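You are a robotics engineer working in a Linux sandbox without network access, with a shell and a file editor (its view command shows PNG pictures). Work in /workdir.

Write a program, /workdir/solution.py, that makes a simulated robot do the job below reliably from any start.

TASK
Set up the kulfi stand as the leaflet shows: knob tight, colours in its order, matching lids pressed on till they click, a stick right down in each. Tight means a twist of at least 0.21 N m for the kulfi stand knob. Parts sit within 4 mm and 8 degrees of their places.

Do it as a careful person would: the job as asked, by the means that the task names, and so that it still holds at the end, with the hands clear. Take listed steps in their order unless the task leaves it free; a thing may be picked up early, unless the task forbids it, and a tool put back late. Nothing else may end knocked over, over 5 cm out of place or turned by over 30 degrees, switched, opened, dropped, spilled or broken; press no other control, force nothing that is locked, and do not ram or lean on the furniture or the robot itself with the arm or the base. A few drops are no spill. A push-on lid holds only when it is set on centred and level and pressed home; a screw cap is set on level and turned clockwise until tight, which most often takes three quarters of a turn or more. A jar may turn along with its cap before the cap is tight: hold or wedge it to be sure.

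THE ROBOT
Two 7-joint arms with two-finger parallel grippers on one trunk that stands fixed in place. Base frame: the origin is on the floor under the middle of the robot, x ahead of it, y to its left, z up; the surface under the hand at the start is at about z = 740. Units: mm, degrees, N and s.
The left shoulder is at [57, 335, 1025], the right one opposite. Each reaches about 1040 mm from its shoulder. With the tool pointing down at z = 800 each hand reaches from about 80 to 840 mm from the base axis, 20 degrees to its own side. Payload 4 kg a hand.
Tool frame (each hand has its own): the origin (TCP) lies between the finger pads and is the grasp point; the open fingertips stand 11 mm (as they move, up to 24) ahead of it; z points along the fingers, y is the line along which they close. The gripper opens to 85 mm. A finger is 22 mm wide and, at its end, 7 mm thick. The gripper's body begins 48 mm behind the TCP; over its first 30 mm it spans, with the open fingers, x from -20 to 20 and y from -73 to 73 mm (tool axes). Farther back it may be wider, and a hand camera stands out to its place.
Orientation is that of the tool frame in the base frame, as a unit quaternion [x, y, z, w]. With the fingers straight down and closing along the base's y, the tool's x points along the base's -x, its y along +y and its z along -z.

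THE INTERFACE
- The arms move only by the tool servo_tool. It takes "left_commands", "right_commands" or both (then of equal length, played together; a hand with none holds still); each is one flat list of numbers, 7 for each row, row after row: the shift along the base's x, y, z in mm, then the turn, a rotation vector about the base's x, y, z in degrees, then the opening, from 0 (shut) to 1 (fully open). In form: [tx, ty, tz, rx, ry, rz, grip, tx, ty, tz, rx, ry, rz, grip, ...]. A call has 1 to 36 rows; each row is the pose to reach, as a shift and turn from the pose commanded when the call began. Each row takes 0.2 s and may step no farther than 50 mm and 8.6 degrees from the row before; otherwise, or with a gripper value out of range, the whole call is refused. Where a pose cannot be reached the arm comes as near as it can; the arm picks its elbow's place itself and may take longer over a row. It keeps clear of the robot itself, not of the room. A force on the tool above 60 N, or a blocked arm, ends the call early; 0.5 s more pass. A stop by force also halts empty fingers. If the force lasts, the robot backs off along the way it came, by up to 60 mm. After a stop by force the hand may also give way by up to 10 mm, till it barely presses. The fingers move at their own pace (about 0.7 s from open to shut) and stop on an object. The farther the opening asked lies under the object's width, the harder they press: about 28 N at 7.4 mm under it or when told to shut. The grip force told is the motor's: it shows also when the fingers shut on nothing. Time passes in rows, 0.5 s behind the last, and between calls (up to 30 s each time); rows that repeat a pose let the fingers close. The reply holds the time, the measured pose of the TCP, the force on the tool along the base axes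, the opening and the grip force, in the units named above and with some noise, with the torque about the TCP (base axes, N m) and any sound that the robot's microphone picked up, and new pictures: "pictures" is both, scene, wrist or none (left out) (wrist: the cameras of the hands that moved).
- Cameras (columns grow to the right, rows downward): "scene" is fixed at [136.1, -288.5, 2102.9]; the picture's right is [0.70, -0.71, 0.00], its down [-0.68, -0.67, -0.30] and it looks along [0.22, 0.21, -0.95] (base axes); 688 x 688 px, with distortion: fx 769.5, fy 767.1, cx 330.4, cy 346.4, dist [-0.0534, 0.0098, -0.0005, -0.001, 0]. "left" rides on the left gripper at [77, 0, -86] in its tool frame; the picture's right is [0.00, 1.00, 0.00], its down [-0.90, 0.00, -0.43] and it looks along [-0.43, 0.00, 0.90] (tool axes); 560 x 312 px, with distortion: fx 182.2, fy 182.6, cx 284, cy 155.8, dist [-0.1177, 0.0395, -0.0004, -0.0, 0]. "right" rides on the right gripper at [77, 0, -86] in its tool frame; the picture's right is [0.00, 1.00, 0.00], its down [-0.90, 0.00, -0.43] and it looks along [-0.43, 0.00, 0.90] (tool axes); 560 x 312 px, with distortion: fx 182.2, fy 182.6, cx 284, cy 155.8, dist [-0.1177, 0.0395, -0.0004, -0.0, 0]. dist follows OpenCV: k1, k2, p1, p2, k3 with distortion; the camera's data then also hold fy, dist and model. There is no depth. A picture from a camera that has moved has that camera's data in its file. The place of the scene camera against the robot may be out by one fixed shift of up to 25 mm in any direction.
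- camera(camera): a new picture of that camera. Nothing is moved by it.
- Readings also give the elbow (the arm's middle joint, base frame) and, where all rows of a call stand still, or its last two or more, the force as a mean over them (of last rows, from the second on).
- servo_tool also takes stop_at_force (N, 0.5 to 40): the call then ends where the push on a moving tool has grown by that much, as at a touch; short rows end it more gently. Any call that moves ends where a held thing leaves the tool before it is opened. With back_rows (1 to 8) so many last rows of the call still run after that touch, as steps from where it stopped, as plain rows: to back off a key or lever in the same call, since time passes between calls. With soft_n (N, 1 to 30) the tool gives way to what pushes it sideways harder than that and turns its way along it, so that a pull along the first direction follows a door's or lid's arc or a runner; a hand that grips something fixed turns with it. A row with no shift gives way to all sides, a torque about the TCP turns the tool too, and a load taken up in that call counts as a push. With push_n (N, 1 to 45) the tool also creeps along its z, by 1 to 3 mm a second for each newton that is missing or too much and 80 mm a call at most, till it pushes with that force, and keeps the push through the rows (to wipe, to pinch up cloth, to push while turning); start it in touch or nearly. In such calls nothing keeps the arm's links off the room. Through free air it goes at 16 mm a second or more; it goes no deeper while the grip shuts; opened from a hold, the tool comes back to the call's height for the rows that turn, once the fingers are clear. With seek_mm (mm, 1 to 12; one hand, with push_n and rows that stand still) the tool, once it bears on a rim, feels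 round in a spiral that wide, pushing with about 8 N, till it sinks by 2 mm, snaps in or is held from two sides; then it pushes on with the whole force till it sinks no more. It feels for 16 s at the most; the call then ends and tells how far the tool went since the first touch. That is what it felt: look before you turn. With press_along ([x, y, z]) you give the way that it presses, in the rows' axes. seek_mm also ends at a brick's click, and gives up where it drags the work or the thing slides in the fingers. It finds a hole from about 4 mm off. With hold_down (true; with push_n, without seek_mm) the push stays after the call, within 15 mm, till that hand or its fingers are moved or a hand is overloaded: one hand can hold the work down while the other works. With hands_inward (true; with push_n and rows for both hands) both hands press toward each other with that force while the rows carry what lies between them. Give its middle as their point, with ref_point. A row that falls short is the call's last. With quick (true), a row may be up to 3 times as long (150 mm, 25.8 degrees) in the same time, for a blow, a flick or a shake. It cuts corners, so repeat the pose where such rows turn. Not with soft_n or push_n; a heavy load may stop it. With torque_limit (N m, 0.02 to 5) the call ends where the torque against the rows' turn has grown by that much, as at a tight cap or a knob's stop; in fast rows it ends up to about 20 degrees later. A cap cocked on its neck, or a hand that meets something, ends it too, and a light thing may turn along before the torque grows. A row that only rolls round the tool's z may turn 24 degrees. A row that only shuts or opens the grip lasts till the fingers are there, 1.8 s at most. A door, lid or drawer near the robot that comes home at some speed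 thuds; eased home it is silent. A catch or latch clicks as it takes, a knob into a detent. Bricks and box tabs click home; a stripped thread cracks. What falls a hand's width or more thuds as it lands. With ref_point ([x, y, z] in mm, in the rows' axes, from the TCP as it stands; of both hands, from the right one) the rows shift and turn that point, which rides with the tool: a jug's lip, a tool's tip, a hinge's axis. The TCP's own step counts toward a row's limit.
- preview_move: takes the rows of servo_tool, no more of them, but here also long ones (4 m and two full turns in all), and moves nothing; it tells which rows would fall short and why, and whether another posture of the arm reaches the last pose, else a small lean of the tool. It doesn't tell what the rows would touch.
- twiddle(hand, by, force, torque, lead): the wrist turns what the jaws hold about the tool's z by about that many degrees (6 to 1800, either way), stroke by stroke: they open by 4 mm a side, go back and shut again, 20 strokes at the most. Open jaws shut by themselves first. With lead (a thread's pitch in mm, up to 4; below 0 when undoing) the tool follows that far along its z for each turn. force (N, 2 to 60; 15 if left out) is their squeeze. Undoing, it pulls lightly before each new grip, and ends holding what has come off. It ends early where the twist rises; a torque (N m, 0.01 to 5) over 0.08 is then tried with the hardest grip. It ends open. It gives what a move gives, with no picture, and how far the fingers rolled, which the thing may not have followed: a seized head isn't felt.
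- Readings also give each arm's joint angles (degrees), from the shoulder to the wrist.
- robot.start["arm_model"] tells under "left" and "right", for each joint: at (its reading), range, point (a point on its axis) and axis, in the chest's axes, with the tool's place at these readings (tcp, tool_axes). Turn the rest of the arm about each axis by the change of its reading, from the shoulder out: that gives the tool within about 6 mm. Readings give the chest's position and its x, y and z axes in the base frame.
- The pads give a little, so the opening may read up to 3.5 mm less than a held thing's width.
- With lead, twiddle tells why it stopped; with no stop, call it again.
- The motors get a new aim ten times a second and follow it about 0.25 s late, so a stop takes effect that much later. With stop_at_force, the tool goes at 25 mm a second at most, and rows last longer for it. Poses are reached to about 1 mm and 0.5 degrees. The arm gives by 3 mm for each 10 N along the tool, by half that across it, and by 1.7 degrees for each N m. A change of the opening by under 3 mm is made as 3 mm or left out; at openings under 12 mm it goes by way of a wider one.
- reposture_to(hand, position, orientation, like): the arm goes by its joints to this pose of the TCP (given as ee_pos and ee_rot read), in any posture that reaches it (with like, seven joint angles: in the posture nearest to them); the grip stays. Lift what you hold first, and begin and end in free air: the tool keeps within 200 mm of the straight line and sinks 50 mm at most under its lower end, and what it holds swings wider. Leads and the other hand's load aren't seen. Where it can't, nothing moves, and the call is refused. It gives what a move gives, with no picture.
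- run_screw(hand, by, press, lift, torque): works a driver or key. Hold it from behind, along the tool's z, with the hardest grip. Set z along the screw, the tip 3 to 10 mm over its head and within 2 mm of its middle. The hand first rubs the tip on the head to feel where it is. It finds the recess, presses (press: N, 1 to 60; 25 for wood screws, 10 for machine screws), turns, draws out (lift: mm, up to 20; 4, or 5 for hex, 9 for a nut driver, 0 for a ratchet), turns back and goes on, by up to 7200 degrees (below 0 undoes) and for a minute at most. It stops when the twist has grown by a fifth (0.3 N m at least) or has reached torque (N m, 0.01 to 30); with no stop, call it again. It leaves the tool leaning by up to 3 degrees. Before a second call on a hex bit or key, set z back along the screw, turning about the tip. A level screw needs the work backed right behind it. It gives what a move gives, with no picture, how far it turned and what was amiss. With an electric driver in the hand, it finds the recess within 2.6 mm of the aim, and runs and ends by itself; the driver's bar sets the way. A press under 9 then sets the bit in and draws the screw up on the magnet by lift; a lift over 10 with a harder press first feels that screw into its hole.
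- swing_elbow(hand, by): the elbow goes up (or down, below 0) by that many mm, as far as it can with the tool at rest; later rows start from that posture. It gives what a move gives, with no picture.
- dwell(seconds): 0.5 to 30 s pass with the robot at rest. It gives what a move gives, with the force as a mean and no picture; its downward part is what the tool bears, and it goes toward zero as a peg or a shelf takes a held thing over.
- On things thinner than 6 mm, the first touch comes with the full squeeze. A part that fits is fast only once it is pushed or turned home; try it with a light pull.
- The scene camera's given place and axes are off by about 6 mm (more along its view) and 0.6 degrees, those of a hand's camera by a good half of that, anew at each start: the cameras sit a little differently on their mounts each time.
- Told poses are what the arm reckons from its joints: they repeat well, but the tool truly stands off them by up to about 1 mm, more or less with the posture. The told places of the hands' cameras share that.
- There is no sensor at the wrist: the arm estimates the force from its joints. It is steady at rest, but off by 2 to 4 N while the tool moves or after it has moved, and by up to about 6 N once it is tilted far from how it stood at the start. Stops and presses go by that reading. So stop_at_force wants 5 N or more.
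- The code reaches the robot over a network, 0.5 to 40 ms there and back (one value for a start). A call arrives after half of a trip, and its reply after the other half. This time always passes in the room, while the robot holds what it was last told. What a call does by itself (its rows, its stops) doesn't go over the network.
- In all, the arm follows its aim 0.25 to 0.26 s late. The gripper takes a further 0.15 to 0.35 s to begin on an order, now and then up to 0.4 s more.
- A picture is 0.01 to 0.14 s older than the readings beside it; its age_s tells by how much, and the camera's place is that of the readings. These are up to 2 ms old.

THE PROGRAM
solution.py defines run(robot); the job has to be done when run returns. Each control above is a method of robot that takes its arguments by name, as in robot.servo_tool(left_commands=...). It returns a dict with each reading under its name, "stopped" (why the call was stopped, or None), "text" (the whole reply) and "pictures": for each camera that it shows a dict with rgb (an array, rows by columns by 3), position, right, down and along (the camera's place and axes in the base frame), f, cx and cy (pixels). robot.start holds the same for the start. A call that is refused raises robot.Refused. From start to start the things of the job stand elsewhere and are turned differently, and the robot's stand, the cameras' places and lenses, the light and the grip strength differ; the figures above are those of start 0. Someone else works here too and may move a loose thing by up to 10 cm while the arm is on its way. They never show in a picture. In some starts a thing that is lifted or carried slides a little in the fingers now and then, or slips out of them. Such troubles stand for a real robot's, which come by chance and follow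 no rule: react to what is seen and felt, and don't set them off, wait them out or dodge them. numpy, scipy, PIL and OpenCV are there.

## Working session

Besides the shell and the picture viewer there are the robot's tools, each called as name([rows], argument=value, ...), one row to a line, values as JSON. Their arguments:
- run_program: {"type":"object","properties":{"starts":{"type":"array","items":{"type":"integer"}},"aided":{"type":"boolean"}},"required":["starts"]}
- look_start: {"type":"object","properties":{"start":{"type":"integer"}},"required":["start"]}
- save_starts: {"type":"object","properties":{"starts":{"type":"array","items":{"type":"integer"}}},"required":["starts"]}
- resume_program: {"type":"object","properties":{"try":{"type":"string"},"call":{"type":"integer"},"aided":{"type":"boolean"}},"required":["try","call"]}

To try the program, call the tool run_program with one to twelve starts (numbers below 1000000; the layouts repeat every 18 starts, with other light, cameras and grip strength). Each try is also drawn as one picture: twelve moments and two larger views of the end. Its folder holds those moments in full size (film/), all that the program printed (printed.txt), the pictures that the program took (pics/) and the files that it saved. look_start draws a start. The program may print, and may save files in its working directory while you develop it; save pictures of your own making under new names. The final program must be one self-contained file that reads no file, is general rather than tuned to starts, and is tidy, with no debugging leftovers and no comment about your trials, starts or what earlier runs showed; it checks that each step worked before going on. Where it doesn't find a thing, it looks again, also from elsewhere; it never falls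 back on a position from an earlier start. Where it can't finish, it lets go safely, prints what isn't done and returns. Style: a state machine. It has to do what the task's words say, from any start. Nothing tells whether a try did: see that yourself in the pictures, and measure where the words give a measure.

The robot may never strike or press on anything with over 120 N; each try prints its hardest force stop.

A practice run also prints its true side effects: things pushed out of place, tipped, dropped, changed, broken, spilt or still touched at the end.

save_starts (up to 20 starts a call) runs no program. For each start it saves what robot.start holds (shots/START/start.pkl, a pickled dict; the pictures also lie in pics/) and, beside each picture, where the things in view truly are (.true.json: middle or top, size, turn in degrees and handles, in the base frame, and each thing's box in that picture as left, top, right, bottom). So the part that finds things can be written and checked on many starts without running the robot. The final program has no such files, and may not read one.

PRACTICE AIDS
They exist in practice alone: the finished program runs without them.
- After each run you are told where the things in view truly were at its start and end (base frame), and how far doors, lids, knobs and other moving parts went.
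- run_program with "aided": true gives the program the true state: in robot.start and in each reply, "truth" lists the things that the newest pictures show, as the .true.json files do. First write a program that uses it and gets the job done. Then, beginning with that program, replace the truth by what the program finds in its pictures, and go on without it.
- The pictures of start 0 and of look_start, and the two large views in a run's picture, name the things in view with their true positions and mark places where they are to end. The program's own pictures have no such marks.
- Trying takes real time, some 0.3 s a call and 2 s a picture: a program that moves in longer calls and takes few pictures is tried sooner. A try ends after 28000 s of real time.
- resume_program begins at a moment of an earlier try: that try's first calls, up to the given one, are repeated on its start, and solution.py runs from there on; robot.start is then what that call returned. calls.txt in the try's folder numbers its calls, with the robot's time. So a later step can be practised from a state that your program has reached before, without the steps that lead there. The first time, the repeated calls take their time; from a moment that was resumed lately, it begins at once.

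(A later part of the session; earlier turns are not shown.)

```bash
cd /workdir/dev; ls -la; wc -l p1.py p2.py p3.py devtail.py build.py x3.py; cat build.py; cat devtail.py; cat x3.py
```

```text
total 400
drwxr-xr-x 3 agent agent  4096 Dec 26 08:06 .
drwxr-xr-x 8 agent agent  4096 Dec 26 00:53 ..
-rw-r--r-- 1 agent agent  3503 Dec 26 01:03 base.py
-rw-r--r-- 1 agent agent   681 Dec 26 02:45 build.py
-rw-r--r-- 1 agent agent   986 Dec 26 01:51 c1.py
-rw-r--r-- 1 agent agent  1399 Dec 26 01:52 c2.py
-rw-r--r-- 1 agent agent   511 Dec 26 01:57 c3.py
-rw-r--r-- 1 agent agent  1760 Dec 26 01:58 c4.py
-rw-r--r-- 1 agent agent   764 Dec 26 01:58 c5.py
-rw-r--r-- 1 agent agent  1622 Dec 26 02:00 c6.py
-rw-r--r-- 1 agent agent  1788 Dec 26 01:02 cal1.py
-rw-r--r-- 1 agent agent 12269 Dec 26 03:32 cases.pkl
-rw-r--r-- 1 agent agent   305 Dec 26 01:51 data.py
-rw-r--r-- 1 agent agent  3551 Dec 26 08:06 devtail.py
-rw-r--r-- 1 agent agent  2215 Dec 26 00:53 e1.py
-rw-r--r-- 1 agent agent  1576 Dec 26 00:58 e2.py
-rw-r--r-- 1 agent agent  1720 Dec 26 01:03 e3.py
-rw-r--r-- 1 agent agent  1134 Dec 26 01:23 e4.py
-rw-r--r-- 1 agent agent  2501 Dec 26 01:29 e5.py
-rw-r--r-- 1 agent agent   488 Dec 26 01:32 e6.py
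-rw-r--r-- 1 agent agent  2175 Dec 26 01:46 e7.py
-rw-r--r-- 1 agent agent  1370 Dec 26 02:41 e8.py
-rw-r--r-- 1 agent agent  1896 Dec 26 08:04 ev.py
-rw-r--r-- 1 agent agent  2056 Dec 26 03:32 ev2.py
-rw-r--r-- 1 agent agent  1862 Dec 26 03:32 ev3.py
-rw-r--r-- 1 agent agent   176 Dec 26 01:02 fixL6.npy
-rw-r--r-- 1 agent agent   176 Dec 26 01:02 fixR6.npy
-rw-r--r-- 1 agent agent  1301 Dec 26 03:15 held.py
-rw-r--r-- 1 agent agent   712 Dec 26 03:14 lg.py
-rw-r--r-- 1 agent agent  2902 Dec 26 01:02 m1.py
-rw-r--r-- 1 agent agent  1185 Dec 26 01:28 m2.py
-rw-r--r-- 1 agent agent   543 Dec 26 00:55 mont.py
drwxr-xr-x 2 agent agent  4096 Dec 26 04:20 old
-rw-r--r-- 1 agent agent 30709 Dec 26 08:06 p1.py
-rw-r--r-- 1 agent agent 17124 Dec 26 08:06 p2.py
-rw-r--r-- 1 agent agent 48334 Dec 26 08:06 p3.py
-rw-r--r-- 1 agent agent   817 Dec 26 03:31 rp.py
-rw-r--r-- 1 agent agent 99718 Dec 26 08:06 sol.py
-rw-r--r-- 1 agent agent  1057 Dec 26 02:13 t1.py
-rw-r--r-- 1 agent agent  2060 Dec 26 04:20 t19.py
-rw-r--r-- 1 agent agent   484 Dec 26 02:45 t2.py
-rw-r--r-- 1 agent agent  1204 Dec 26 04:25 t20.py
-rw-r--r-- 1 agent agent  1956 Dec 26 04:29 t21.py
-rw-r--r-- 1 agent agent   553 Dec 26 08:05 t22.py
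-rw-r--r-- 1 agent agent   543 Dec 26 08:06 t23.py
-rw-r--r-- 1 agent agent   806 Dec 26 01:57 tv.py
-rw-r--r-- 1 agent agent  4042 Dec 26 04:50 u1.py
-rw-r--r-- 1 agent agent  1171 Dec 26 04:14 v19.py
-rw-r--r-- 1 agent agent  3353 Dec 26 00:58 vis0.py
-rw-r--r-- 1 agent agent  1520 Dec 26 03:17 x1.py
-rw-r--r-- 1 agent agent  3178 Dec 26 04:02 x2.py
-rw-r--r-- 1 agent agent   389 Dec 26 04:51 x3.py
   606 p1.py
   375 p2.py
   867 p3.py
    97 devtail.py
    13 build.py
    10 x3.py
  1968 total
import sys,re,pickle,base64
src=''.join(open('/workdir/dev/'+f).read() for f in ('p1.py','p2.py','p3.py'))
if len(sys.argv)>1 and sys.argv[1]=='final':
    src=''.join(l for l in src.splitlines(True) if not l.rstrip().endswith('# DEV'))
else:
    src+=open('/workdir/dev/devtail.py').read()
    open('/workdir/dev/sol.py','w').write(src)
    if len(sys.argv)>2:
        LOG,SN=pickle.load(open('/workdir/runs/%s/log.pkl'%sys.argv[1],'rb'))
        src+='\nSNAP = %r\nCLOCK[1] = %s\n'%(base64.b64encode(SN[int(sys.argv[2])]).decode(),sys.argv[2])
    if len(sys.argv)>3: src+=open(sys.argv[3]).read()
open('/workdir/solution.py','w').write(src)
print(len(src.splitlines()),'lines')


import pickle, time, traceback, io, base64
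np.set_printoptions(precision=2, suppress=True, linewidth=250)
import resource
LOG, NOTES, CLOCK, LIVE = [], [], [0.0, 0], []


def note(*a):
    NOTES.append('%6.1f #%d ' % tuple(CLOCK) + ' '.join('%.2f' % x if isinstance(x, (float, np.floating)) else str(x) for x in a))
    if LIVE: open('notes.txt', 'a').write(NOTES[-1] + '\n')


SNAPS, TRUTH, CAP = {}, [], [1900]


def truth_near(thing):
    c = [t for t in TRUTH if thing.kind.name in t['name']]
    if not c: return ''
    t = min(c, key=lambda t: np.linalg.norm(t['centre'] - thing.middle))
    return 'TRUE %s tilt %s d %s' % (t['centre'], t['tilt'], (thing.middle - t['centre']).round(1))


def spoil(job, goal):
    return goal


KINDS = {k.name: k for k in (STAND, PLATE, KNOB, MOULD, LID, STICK)}


class Pk(pickle.Pickler):
    def persistent_id(s, o):
        if isinstance(o, Logged): return 'robot'
        if isinstance(o, Kind): return o.name
        if isinstance(o, type) and globals().get(o.__name__) is o and o.__module__ == __name__: return 'class ' + o.__name__


def snapshot(job, state):
    note('STATE', state.name, len(job.table.done), 'MB', resource.getrusage(0).ru_maxrss // 1024, 'cpu', time.process_time())
    f = io.BytesIO(); Pk(f).dump((dict(job.__dict__, overview=[]), state.name)); SNAPS[CLOCK[1]] = f.getvalue()


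def resume(job, state):
    if not globals().get('SNAP'): return state
    class Up(pickle.Unpickler):
        def persistent_load(s, k):
            return job.robot if k == 'robot' else globals()[k[6:]] if k.startswith('class ') else KINDS[k]
    d, name = Up(io.BytesIO(base64.b64decode(SNAP))).load()
    job.__dict__.update(d)
    return State[name]


class Logged:
    def __init__(s, robot):
        s.robot, s.start, s.Refused = robot, robot.start, robot.Refused
        LOG.append(('start', {}, s.strip(robot.start)))

    def strip(s, r):
        r = dict(r)
        r['pictures'] = {c: {k: v for k, v in p.items() if k != 'rgb'} for c, p in (r.get('pictures') or {}).items()}
        return r

    def __getattr__(s, name):
        def call(**kw):
            CLOCK[1] += 1
            if CLOCK[0] > CAP[0]: raise TimeoutError
            try:
                r = getattr(s.robot, name)(**kw)
            except s.Refused as e:
                LOG.append((name, kw, str(e))); note('REFUSED', e); raise
            LOG.append((name, kw, s.strip(r)))
            if r.get('truth'): TRUTH[:] = r['truth']
            if name == 'preview_move':
                if 'fall short' in r['text']: note('  PREVIEW', r['text'][:260].replace('\n', ' '))
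                return r
            CLOCK[0] = r.get('time', CLOCK[0])
            odd = {k: v for k, v in r.items() if not k.startswith(('left_', 'right_', 'chest', 'pictures', 'text', 'time', 'stopped', 'truth', 'taken')) and 'joints allow' not in k}
            if odd: note('  !', str(odd)[:200])
            if r.get('stopped') and 'as much as was asked' not in r['stopped'] and 'amount asked' not in r['stopped']: note('  STOP', r['stopped'][:200])
            return r
        return call


def run(robot):
    shown = print
    LIVE.append(1)
    def both(*a):
        note('PRINT', *a); shown('%.0f' % CLOCK[0], *a)
    globals()['print'] = both
    try:
        Job(Logged(robot)).run()
    except Exception:
        note(traceback.format_exc()); shown(traceback.format_exc()[-700:])
    finally:
        globals()['print'] = shown
        if not globals().get('REPLAYING'):
            pickle.dump((LOG, SNAPS), open('log.pkl', 'wb'))

SPOILT = set()
def spoil(job, goal):
    n = len(job.table.done)
    size = {0: 2.5, 1: 2.5, 3: 6, 9: 2.5, 11: 2.0, 15: 3, 17: 2}.get(n)
    if not size or n in SPOILT or int(job.stand_for[job.hands[0]].foot[0]) % 2: return goal
    SPOILT.add(n)
    d = size * bearing(np.float64(37 * n + job.table.stand.foot[1] * 7))
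    note('SPOIL', d)
    return replace(goal, place=goal.place + d)
```

```bash
cd /workdir/dev; cat p3.py | head -520
```

```text
# ---------------------------------------------------------------------------------------------
# The job

SLOTS = range(6)            # the stand's holes, clockwise from the far left
STEPS = [(PLATE, None), (KNOB, None)] + [(kind, slot) for kind in (MOULD, LID, STICK) for slot in SLOTS]
SUPPORT = {LID: MOULD, STICK: LID}
BUILT_STAND = ((8, 87.6), (56, 87.9))
BUILT_MOULD = ((48, 18.2), (73, 21), (85, 21))
STAND_RINGS = ((TABLE + 10, 15.5), (TABLE + 10, 18))
PLATE_HOLES = ((TABLE + PLATE.seat + PLATE.height, HOLE_RADIUS),)
WORK_AREA = (290, 600)      # how far the parts may lie ahead of or behind the stand, and to either side
SIDE_ROOM = 740             # how far the hands may go to either side
THREAD_PITCH = 1.25
TIGHT = 0.3                 # over what is asked, as the reading is coarse
PATIENCE = 12               # entries into one state without a step being done
SEARCHES = 3                # surveys in a row for a part that does not turn up


class State(Enum):
    UNFOLD = auto()
    SURVEY = auto()
    HUNT = auto()
    FETCH = auto()
    PLACE = auto()
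    CHECK_PLATE = auto()
    TIGHTEN = auto()
    CHECK_MOULD = auto()
    PRESS_LID = auto()
    PUSH_STICK = auto()
    SET_ASIDE = auto()
    DONE = auto()
    GIVE_UP = auto()


FINISHING = {PLATE: State.CHECK_PLATE, KNOB: State.TIGHTEN, MOULD: State.CHECK_MOULD, LID: State.PRESS_LID,
             STICK: State.PUSH_STICK}


@dataclass
class Option:
    """A pose that a hand might take; for a pick also the thing, and the step it serves (None: it goes aside)."""
    cost: float
    hand: Hand
    pose: Pose
    thing: Thing = None
    step: tuple = None


class Table:
    """What is known to stand on the table, and how that is kept up to date from pictures."""

    def __init__(self):
        self.stand = self.rack = self.leaflet = self.order = None
        self.loose, self.done = [], set()

    def look(self, kind, slot):
        return {PLATE: 'light', KNOB: 'dark', STICK: 'cane'}.get(kind) or self.order[slot]

    def seat(self, kind, slot):
        """Where the foot of a part belongs."""
        offset = 0 if slot is None else HOLE_CIRCLE * bearing(self.stand.yaw - 60 * slot)
        return self.stand.foot + offset + kind.seat * UP

    def open_steps(self, thing=None):
        """The steps still to do, or those of them that the thing would serve."""
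        return [step for step in STEPS if step not in self.done
                and (thing is None or (step[0], self.look(*step)) == (thing.kind, thing.look))]

    def built(self, steps):
        return [Thing(kind, self.look(kind, slot), self.seat(kind, slot)) for kind, slot in steps]

    def rack_holes(self):
        return self.rack.place + self.rack.turn.apply([((k - 2.5) * RACK_PITCH, 0, -32) for k in range(6)])

    def posts(self, without=None, step=None):
        """Everything as upright posts (x, y, radius, top), but for one loose thing and what a step builds on."""
        if not self.stand:
            return np.zeros((1, 4))
        things = [self.stand] + [thing for thing in self.loose if thing.known and thing is not without]
        things += self.built(done for done in self.done if not step or done[1] is None or done[1] != step[1])
        posts = [post for thing in things for post in thing.posts]
        if not step or step[1] is not None:
            posts.append((*self.stand.foot[:2], 10, TABLE + PLATE.entry))
        if self.rack:
            posts += [(*hole[:2], 0.64 * RACK_WIDTH, RACK_TOP) for hole in self.rack_holes()]
        if self.leaflet is not None:
            sides = np.linspace(self.leaflet[:2], self.leaflet[2:], 4)
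            posts += [(x + 25, y, 28, min(z + 90, self.leaflet[3, 2])) for side in sides for x, y, z in np.linspace(*side, 13)]
        return np.array(posts)

    def free_feet(self, feet, thing):
        """Those of the places at which the thing would not stand in something else."""
        posts = self.posts(without=thing)
        return feet[clearance(feet[:, None], posts + (0, 0, 0, 100), 20) > 0.6 * min(thing.kind.radius, 25)]

    def free_spots(self, thing, side):
        """Some places well inside the table's edges on one side, each with the room that it leaves round the thing."""
        spots = grid(np.array([self.stand.foot[0], 240 * side, TABLE]), 100, 220, 20)
        room = clearance(spots[:, None], self.posts(without=thing) + (0, 0, 0, 200), 200) - thing.kind.size
        merit, chosen = np.minimum(room, 90) - level_distance(spots, np.array([560, 220 * side, 0])) / 10, []
        for _ in range(4):
            chosen.append(merit.argmax())
            merit[level_distance(spots, spots[chosen[-1]]) < 70] = -np.inf
        return spots[chosen], room[chosen]

    def unexplained(self, views):
        """The views less the leaflet and all small things that are accounted for."""
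        things = [thing for thing in self.loose if thing.known] + self.built(self.done)
        bodies = [self.leaflet] + [thing.points for thing in things if thing.kind is not PLATE]
        return [view.hiding(bodies, 1) for view in views]

    def locate(self, thing, view, reach):
        """Finds an upright thing anew within reach of where it was; tells whether it is there."""
        feet = self.free_feet(grid(thing.foot, reach, reach, 4), thing)
        for match, foot in search([view], thing.kind.profile, thing.look, feet, count=2):
            fit = fit_outline([view], hull_points(thing.kind.profile), thing.look, foot)
            note('locate', thing.kind.name, thing.look, reach, 'match', match, 'sup', fit.support, 'g', fit.growth, 'moved', fit.place - thing.foot, 'at', fit.place)  # DEV
            if min(match, fit.support) > 0.45 and match + fit.support > 1.1 and abs(fit.growth) < 1.2:
                thing.foot = fit.place
                if thing.kind is PLATE:
                    thing.yaw = pattern_yaw([view], fit.place, ((TABLE + PLATE.height, HOLE_RADIUS),))
                return True
        return False

    def locate_round(self, thing, view, reach):
        """Finds a thing, and those round it, anew; gives the farthest that one has moved, or None if it is gone."""
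        before = {other: other.foot for other in self.loose if other.lie is Lie.READY}
        if thing.kind is STICK:
            found = self.locate_rack([view])
        else:
            found = self.locate(thing, view, 8) or self.locate(thing, view, reach)
        for other in before:
            if other is not thing and other.kind is not STICK and level_distance(other.foot, thing.foot) < 220:
                borne_out, in_view = outline_match(view, other.kind.profile, other.look, other.foot[None])[:, 0]
                if in_view > 0.7 and borne_out < 0.2:
                    self.locate(other, view, reach)
        return max(level_distance(other.foot, foot) for other, foot in before.items()) if found else None

    def locate_rack(self, views):
        """Finds the rack anew, and the sticks in it along with it; tells whether it is in view."""
        known = self.rack
        rack = known and fit_outline(views, RACK_FACE, 'wood', known.place, known.turn, tilt=(0, 0, 5), reach=5)
        if not rack or rack.support < 0.55:
            rack = find_rack(views, self.stand.foot)
        if rack: note('rack', rack.support, rack.place - (known or rack).place, (rack.turn * (known or rack).turn.inv()).as_rotvec(degrees=True)[2])  # DEV
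        if not rack or rack.support < (0.55 if len(views) == 1 else 0.3):
            return False
        if known and (rack.turn * known.turn.inv()).magnitude() > math.pi / 2:
            rack.turn = yawed(180) * rack.turn
        racked = [(thing, level_distance(self.rack_holes(), thing.foot).argmin()) for thing in self.loose
                  if thing.kind is STICK and thing.lie is Lie.READY]
        self.rack = rack
        for stick, hole in racked:
            stick.foot = self.rack_holes()[hole]
        return True

    def locate_stand(self, views):
        """Finds the stand anew; gives how far it has moved."""
        profile, rings = (BUILT_STAND, PLATE_HOLES) if self.done else (STAND.profile, STAND_RINGS)
        bodies = [thing.foot + hull_points(BUILT_MOULD if thing.kind is MOULD else thing.kind.profile, 24)
                  for thing in self.built(self.done) if thing.kind is not PLATE]
        bare = [view.hiding(bodies) for view in views]
        fit = fit_outline(bare, hull_points(profile), 'light', self.stand.foot)
        note('stand', fit.support, fit.growth, fit.place - self.stand.foot, fit.place)  # DEV
        if fit.support < 0.55:
            _, foot = search(views, profile, 'light', grid(self.stand.foot, 120, 120, 4))[0]
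            bare = [view.hiding([body + foot - self.stand.foot for body in bodies]) for view in views]
            fit = fit_outline(bare, hull_points(profile), 'light', foot)
            note('stand wide', fit.support, fit.growth, fit.place - self.stand.foot, fit.place)  # DEV
            if fit.support < 0.4:
                raise Trouble('the stand is not in sight')
        moved, self.stand.foot = level_distance(fit.place, self.stand.foot), fit.place
        filled = {slot: self.order[slot] for kind, slot in self.done if kind is MOULD}
        if filled and (moved > 4 or len(filled) == len(SLOTS)):
            self.stand.yaw += colour_turn(views, self.stand.foot, {self.stand.yaw - 60 * slot: colour for slot, colour in filled.items()})
        if len(filled) < len(SLOTS):
            self.stand.yaw += wrap(pattern_yaw(bare, fit.place, rings) - self.stand.yaw, 60)
        note('stand yaw', self.stand.yaw)  # DEV
        return moved

    def locate_built(self, kind, slot, view):
        """The foot of the mould or lid in a slot, as the picture shows it; None if it is not there."""
        profile, colour = BUILT_MOULD if kind is MOULD else kind.profile, self.order[slot]
        for match, foot in search([view], profile, colour, grid(self.seat(kind, slot), 8, 8, 4)):
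            fit = fit_outline([view], hull_points(profile), colour, foot)
            note('built', kind.name, slot, 'match', match, 'sup', fit.support, 'g', fit.growth, 'off', fit.place - self.seat(kind, slot), fit.place)  # DEV
            if fit.support > 0.5 and abs(fit.growth) < 1.2:
                return fit.place
        return None

    def take_stock(self, views):
        """Lists the loose parts: a part that is not seen upright counts as lost."""
        self.loose = [Thing(STICK, 'cane', hole) for hole in self.rack_holes()]
        needed = Counter((kind, self.look(kind, slot)) for kind, slot in STEPS if kind is not STICK)
        feet = grid(self.stand.foot * (1, 0, 1), *WORK_AREA, 4)
        for kind, look in sorted(needed, key=lambda entry: -entry[0].size):
            things = [Thing(kind, look, self.stand.foot, lie=Lie.LOST) for _ in range(needed[kind, look])]
            found = search(views, kind.profile, look, self.free_feet(feet, things[0]), count=len(things))
            note('stock', kind.name, look, [(round(float(m), 2), p[:2].round().tolist()) for m, p in found])  # DEV
            for thing, (match, foot) in zip(things, found):
                thing.foot, thing.lie = foot, Lie.READY if match > 0.5 else Lie.LOST
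            self.loose += things

    def check_stock(self, views):
        """Counts as lost whatever is not seen upright in its place."""
        for thing in self.loose:
            if thing.lie is not Lie.READY:
                thing.lie = Lie.LOST
            elif thing.kind is not STICK:
                match, foot = (search(views, thing.kind.profile, thing.look, grid(thing.foot, 8, 8, 4)) or [(0, None)])[0]
                note('check', thing.kind.name, thing.look, match, thing.foot[:2].round())  # DEV
                thing.foot, thing.lie = (foot, Lie.READY) if match > 0.55 else (thing.foot, Lie.LOST)

    def guesses(self, thing, views):
        """Places at which to look for a lost thing, the likeliest first."""
        kind, views, centre = thing.kind, self.unexplained(views), self.stand.foot * (1, 0, 1)
        found = [(match, middle) for match, middle, _ in find_strays(views, kind, thing.look, centre, WORK_AREA, 4)]
        if kind is not STICK:
            found += search(views, kind.profile, thing.look, self.free_feet(grid(centre, *WORK_AREA, 4), thing), count=2)
        found.append((0.55, thing.middle * (1, 1, 0) + (TABLE + 20) * UP))
        note('guesses', kind.name, thing.look, 'last', thing.middle.round(), [(round(float(m), 2), p.round().tolist()) for m, p in found])  # DEV
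        places = []
        for _, place in sorted(found, key=lambda entry: level_distance(entry[1], thing.middle) / 800 - entry[0]):
            if all(level_distance(place, other) > 60 for other in places):
                places.append(place)
        return places[:4]

    def make_out(self, thing, views, place):
        """How well close views show a lost thing near a place, and how it lies: (match, middle, axis)."""
        kind, views = thing.kind, self.unexplained(views)
        for match, middle, axis in find_strays(views, kind, thing.look, place, (90, 90), 2):
            note('made out', match, middle, axis)  # DEV
            if kind in (PLATE, MOULD, LID):
                turn = Rotation.align_vectors([axis], [UP])[0]
                fit = fit_outline(views, hull_points(kind.profile) - kind.height / 2 * UP, thing.look, middle, turn,
                                  shift=(5, 5, 5), tilt=(8, 8, 0), frame=turn)
                note('refined', fit.support, fit.growth, fit.place, fit.turn.apply(UP))  # DEV
                middle, axis = (fit.place, fit.turn.apply(UP)) if fit.support > 0.5 else (middle, axis)
            if kind is not PLATE or np.linalg.norm(middle - self.stand.foot) > 25:
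                return match, middle, axis
        return 0.0, None, None

    def enter(self, thing, middle, axis):
        """Notes how a thing lies, rounded to what is likely."""
        kind = thing.kind
        if kind in (PLATE, STICK) and axis[2] < 0:
            axis = -axis
        if max(kind.radius, 25) * math.hypot(*axis[:2]) < 5.5:
            axis = np.sign(axis[2]) * UP
        elif kind is STICK and axis[2] < 0.06:
            axis = unit(axis * (1, 1, 0))
        thing.put(middle, axis, Lie.ASTRAY)
        over_table = thing.points[:, 2].min() - (PLATE.height if kind is PLATE else 0) - TABLE
        if over_table < 5:
            thing.foot = thing.foot - over_table * UP
        if thing.tilt > 0:
            return
        if kind is STICK and level_distance(self.rack_holes(), middle).min() < 8:
            thing.foot, thing.lie = min(self.rack_holes(), key=lambda hole: level_distance(hole, middle)), Lie.READY
        elif kind is not STICK and over_table < 5:
            thing.lie = Lie.READY

    def step_under(self, thing):
        """The step on or in whose seat a thing stands upright, if any."""
        kind, height = thing.kind, thing.foot[2] - TABLE
        if thing.tilt < 6 and kind.seat - 12 < height < max(kind.entry - 8, kind.seat + 12):
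            return next((step for step in self.open_steps(thing) if level_distance(self.seat(*step), thing.foot) < 7), None)
        return None


class Job:
    """The state machine."""

    def __init__(self, robot):
        self.robot, self.table = robot, Table()
        self.hands = [Hand(robot, 'right'), Hand(robot, 'left')]
        self.hand = self.hands[0]
        self.scene_camera = Camera(robot.start['pictures']['scene'])
        self.stand_for = {}         # the stand as each hand measured it from four sides
        self.overview = []          # the pictures of the last survey
        self.part = self.step = None
        self.misses = []            # hands and poses that failed in this step
        self.searches = 0
        self.entries = Counter()

    def run(self):
        actions = {State.UNFOLD: self.unfold, State.SURVEY: self.survey, State.HUNT: self.hunt, State.FETCH: self.fetch,
                   State.PLACE: self.place, State.CHECK_PLATE: self.check_plate, State.TIGHTEN: self.tighten,
                   State.CHECK_MOULD: self.check_mould, State.PRESS_LID: self.press_lid,
                   State.PUSH_STICK: self.push_stick, State.SET_ASIDE: self.set_aside}
        state = State.UNFOLD
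        state = resume(self, state)  # DEV
        while state in actions:
            snapshot(self, state)  # DEV
            self.entries[state] += 1
            try:
                state = actions[state]() if self.entries[state] <= PATIENCE else State.GIVE_UP
            except (Trouble, self.robot.Refused) as trouble:
                print(f'{state.name}: {trouble}')
                state = State.SET_ASIDE
        self.finish()

    # Getting about

    def use(self, hand):
        if hand is not self.hand:
            self.travel(self.hand.rest)
            self.hand = hand

    def clear_height(self, start, goal, opening):
        """The lowest height of the TCP at which the hand and its load pass over everything."""
        path = start.toward(goal, np.linspace(0, 1, 41))
        points = (path.carry(self.hand.points(opening)) - path.place[:, None] * UP).reshape(-1, 3)
        heights = np.full(len(points), OVER_ALL)
        for post in self.table.posts():
            if post[3] + 10 > OVER_ALL:
                heights = np.maximum(heights, (level_distance(points, post[:3]) < post[2] + 15) * (post[3] + 20))
        return (heights - points[:, 2]).max()

    def route(self, goal, opening):
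        """Poses that rise, go across and come down to the goal, but no lower than all is clear."""
        start = self.hand.pose
        height = self.clear_height(start, goal, opening)
        lowest = goal.at_least(self.clear_height(goal, goal, opening))
        return ([start.at_least(height)] * bool(start.place[2] < height - 2) + [goal.at_least(height)]
                + [lowest] * bool(lowest.place[2] < height - 2))

    def travel(self, goal, opening=None):
        hand = self.hand
        opening = hand.opening if opening is None else opening
        if not hand.follow(*self.route(goal, opening), opening=opening, stride=35 if hand.hold else 45):
            raise Trouble('the hand was stopped on its way')

    def view(self):
        return self.hand.past_load(self.hand.view())

    # Choosing poses

    def awkwardness(self, hand, poses, opening, posts):
        """For each pose, how hard it is to reach, to rise from it and to keep clear of the posts and the room."""
        fingers, housing = poses.carry(finger_points(opening)), poses.carry(HOUSING)
        gaps = np.minimum.reduce([clearance(fingers, posts, 14), clearance(housing, posts, 14),
                                  2 * (housing[..., 2].min(-1) - TABLE), SIDE_ROOM - np.abs(housing[..., 1]).max(-1)])
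        return np.maximum(hand.strain(poses), hand.strain(poses.raised(110))) + 10 * (1 - gaps / 14) ** 2

    def easiest(self, options):
        """The cheapest option that the arm can reach and that is not like one that failed; takes up its hand."""
        def misses(option):
            return sum(hand is option.hand and pose.is_near(option.pose) for hand, pose in self.misses)

        options = sorted(options, key=lambda option: option.cost)[:200]
        for _ in range(PATIENCE if options else 0):
            best = min(options, key=lambda option: option.cost + 6 * misses(option))
            self.use(best.hand)
            if best.hand.can_reach(*self.route(best.pose, best.hand.opening), best.pose):
                return best
            note('out of reach', best.hand.name, best.cost, best.pose)  # DEV
            self.misses += [(best.hand, best.pose)] * 3
        raise Trouble('no pose is within reach')

    def picks(self, thing, hand):
        """The poses at which a thing is easiest to take, for each lean."""
        kind = thing.kind
        leans = np.arange(-min(kind.lean, 20), kind.lean + 1, 5) if thing.lie is Lie.READY else np.arange(-45, 66, 5)
        poses = thing.grasp(*map(np.ravel, np.meshgrid(HEADINGS, leans)))
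        askew = np.degrees(np.arcsin(bearing(poses.heading + 90) @ thing.axis))
        costs = self.awkwardness(hand, poses, kind.width + 14, self.table.posts(without=thing))
        costs += (askew / 10) ** 2 + (poses.lean / 60) ** 2
        best = (costs <= np.roll(costs, 1)) & (costs <= np.roll(costs, -1)) & (costs < min(costs.min() + 15, 60))
        return [Option(costs[k], hand, poses[k], thing) for k in np.flatnonzero(best)]

    def seatings(self, hand, hold, step, heading):
        """The poses at which a held thing stands on its seat, coming from this heading."""
        poses = hold.pose_for(self.table.seat(*step), HEADINGS)
        costs = self.awkwardness(hand, poses, step[0].width + 9, self.table.posts(hold.thing, step))
        return poses, costs + (hold.lean / 15) ** 2 + np.abs(HEADINGS - heading) / 200

    def restings(self, hand, hold):
        """The poses at which a held thing may be let go on a free spot, best upright, else across the arm."""
        kind = hold.thing.kind
        spots, room = self.table.free_spots(hold.thing, hand.side)
        rests = {(wrap(hold.lean + sign * tilt), tilt, cost) for tilt, cost in kind.rests for sign in (1, -1)}
        choices = [(spot, heading, *rest) for spot in range(len(spots)) for heading in HEADINGS[::2]
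                   for rest in rests if abs(rest[0]) < 86] or [(0, 0, 0, 0, 50)]
        spot, heading, lean, tilt, costs = map(np.array, zip(*choices))
        poses = Pose(spots[spot] - attitude(heading, lean).apply(hold.middle), heading, lean)
        resting = TABLE + (PLATE.height if kind is PLATE else 0) - poses.carry(hold.points)[..., 2].min(1)
        fall = np.maximum.reduce([TABLE + 6 - poses.carry(HOUSING)[..., 2].min(1),
                                  TABLE - poses.carry(finger_points(kind.width))[..., 2].min(1), resting]) - resting
        poses = poses.raised(resting + fall)
        radial = np.cos(np.radians(heading - hand.azimuth(poses.place))) ** 2
        return poses, (costs + self.awkwardness(hand, poses, kind.width + 14, self.table.posts(without=hold.thing))
                       + 10 * np.maximum(1 - room[spot] / 50, 0) ** 2 + fall / 4 + (lean / 60) ** 2 + 3 * radial * (tilt > 80))

    def ways(self, thing, hand):
        """The options for a hand to take a thing to a seat, the far ones first, or else aside."""
        table, kind, astray, options = self.table, thing.kind, thing.lie is Lie.ASTRAY, []
        steps = sorted(table.open_steps(thing), key=lambda step: -level_distance(table.seat(*step), self.hands[0].shoulder))
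        for pick in self.picks(thing, hand):
            hold = Hold.taken(thing, pick.pose)
            cost = pick.cost + level_distance(thing.foot, table.stand.foot) / 200 + 0.8 * (hand is not self.hand) - 8 * astray
            if astray:
                options.append(replace(pick, cost=cost + self.restings(hand, hold)[1].min()))
            if not astray or kind is STICK and abs(hold.lean) <= kind.lean:
                options += [replace(pick, cost=cost + self.seatings(hand, hold, step, pick.pose.heading)[1].min(), step=step)
                            for step in (steps if astray else steps[:1])]
        return options

    def plan(self, things):
        """The easiest option to go on with one of the things; a lying stick may be taken by either end."""
        options = []
        for thing, hand in itertools.product(things, self.hands):
            options += self.ways(thing, hand)
            if thing.kind is STICK and thing.tilt > 60:
                thing.turn_round()
                options += self.ways(thing, hand)
        best = self.easiest(options)
        if level_distance(best.thing.grasp(best.pose.heading, best.pose.lean).place, best.pose.place) > 40:
            best.thing.turn_round()
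        note('plan', best.thing.kind.name, best.thing.look, best.thing.lie.name, 'to', best.step[1] if best.step else 'ASIDE', 'cost', best.cost, best.hand.name, 'lean', best.pose.lean, 'heading', best.pose.heading, 'from', best.thing.foot, 'holdlean', Hold.taken(best.thing, best.pose).lean)  # DEV
        return best

    def easiest_pose(self, poses, costs):
        return self.easiest([Option(costs[k], self.hand, poses[k]) for k in np.argsort(costs)[:200]]).pose

    # Looking for things

    def look_round(self):
        """Pictures of the whole table from both hands, each time from other places."""
        ahead = self.table.stand.foot[0] - 140 if self.table.stand else 420
        shift = (0, -40, 30)[(self.entries[State.SURVEY] - 1) % 3]
        views = []
        for hand in self.hands:
            self.use(hand)
            for aside in (330 - 2 * shift, 60 - shift):
                self.travel(Pose(np.array([ahead + shift, aside * hand.side, 1080]), 0, 20))
                views.append(hand.view())
            if hand not in self.stand_for:
                self.calibrate(views[-1])
        return views

    def calibrate(self, view):
        """Corrects the working hand's camera on the bare stand, seen from four sides."""
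        hand = self.hand
        foot = find_discs([view], grid(np.array([550, 0, TABLE]), 250, 250, 5)).get(STAND)
        if foot is None:
            raise Trouble('the stand is not in sight')
        views = [view]
        for swing, back in ((-95 * hand.side, 30), (0, 70), (95 * hand.side, 30)):
            heading = hand.azimuth(foot) + swing
            self.travel(Pose(foot + 175 * UP - back * bearing(heading), heading))
            views.append(hand.view())
        fit = fit_outline(views, hull_points(STAND.profile), 'light', foot, shift=(20, 20, 1), reach=8, camera=hand.camera)
        note('calibrate', hand.name, fit.support, fit.growth, fit.place, hand.camera.correction)  # DEV
        if fit.support < 0.8:
            hand.camera.correct(np.zeros(6))
            raise Trouble('the stand did not keep its place')
        foot = fit.place * (1, 1, 0) + TABLE * UP
        self.stand_for[hand] = Thing(STAND, 'light', foot, wrap(pattern_yaw(views, foot, STAND_RINGS) - 30, 60) + 30)
        self.table.stand = replace(self.stand_for[hand])

    def align_scene(self, scene, views):
        """Corrects the scene camera on the stand and the plate, as the hands see them."""
        places = grid(self.table.stand.foot + (0, 100, 0), 300, 450, 5)
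        discs = [(pictures, find_discs(pictures, places)) for pictures in ([scene], views)]
        if all(len(feet) == 2 for _, feet in discs):
            align(scene, *([fit_outline(pictures, hull_points(kind.profile), 'light', feet[kind]).place
                            for kind in (STAND, PLATE)] for pictures, feet in discs))

    def look_closely(self, place):
        """Three pictures of a place, from different sides."""
        self.use(self.hands[int(place[1] > 0)])
        hand, views = self.hand, []
        poses = hand.vantage(place, *map(np.ravel, np.meshgrid(HEADINGS, (-10, 10, 25))), 250)
        eyes = poses.carry(hand.camera.place[None])[:, 0]
        costs = self.awkwardness(hand, poses, hand.opening, self.table.posts()) + (25 - poses.lean) / 20
        for _ in range(3):
            self.travel(self.easiest_pose(poses, costs))
            views.append(hand.view())
            costs += 8 * np.exp(-(level_distance(eyes, views[-1].eye) / 100) ** 2)
        return views

    def track_down(self, thing):
        """Looks for a lost thing where it may be; tells whether it is found."""
        least, sure = (0.35, 0.45) if thing.kind is KNOB else (0.5, 0.62)
        best = (least, None, None)
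        for place in self.table.guesses(thing, self.overview):
            best = max(best, self.table.make_out(thing, self.look_closely(place), place), key=lambda entry: entry[0])
            if best[0] > sure:
                break
        if best[1] is None:
            print(f'a {thing.kind.name} is not in sight')
            return False
        self.table.enter(thing, *best[1:])
        note('FOUND', thing.kind.name, thing.look, thing.lie.name, 'match', best[0], 'middle', thing.middle, 'yaw', thing.yaw, 'tilt', thing.tilt, truth_near(thing))  # DEV
        return True

    # Taking

    def sight(self, thing, heading, lean):
        """Finds the thing anew from above, and from nearer; tells whether the plan for it still holds."""
        hand, poise = self.hand, thing.kind.bite + 22
        moved = self.table.locate_round(thing, hand.view(), 120)
        if moved is None:
            self.travel(hand.vantage(thing.foot, heading, lean, 330))
            if self.table.locate_round(thing, hand.view(), 160) is None:
                thing.lie = Lie.LOST
                raise Trouble(f'the {thing.kind.name} is not where it was')
            self.travel(thing.grasp(heading, lean).raised(poise))
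            moved = self.table.locate_round(thing, hand.view(), 8) or 0
        if moved < 10 and hand.place[2] > thing.grasp(heading, lean).place[2] + poise + 15:
            hand.follow(thing.grasp(heading, lean).raised(poise))
            moved = self.table.locate_round(thing, hand.view(), 120) or 0
        return moved < 10

    def grasp(self, thing, heading, lean):
        """Lowers the fingers round the thing and shuts them; tells whether they have it."""
        hand, kind, opening = self.hand, thing.kind, self.hand.opening
```

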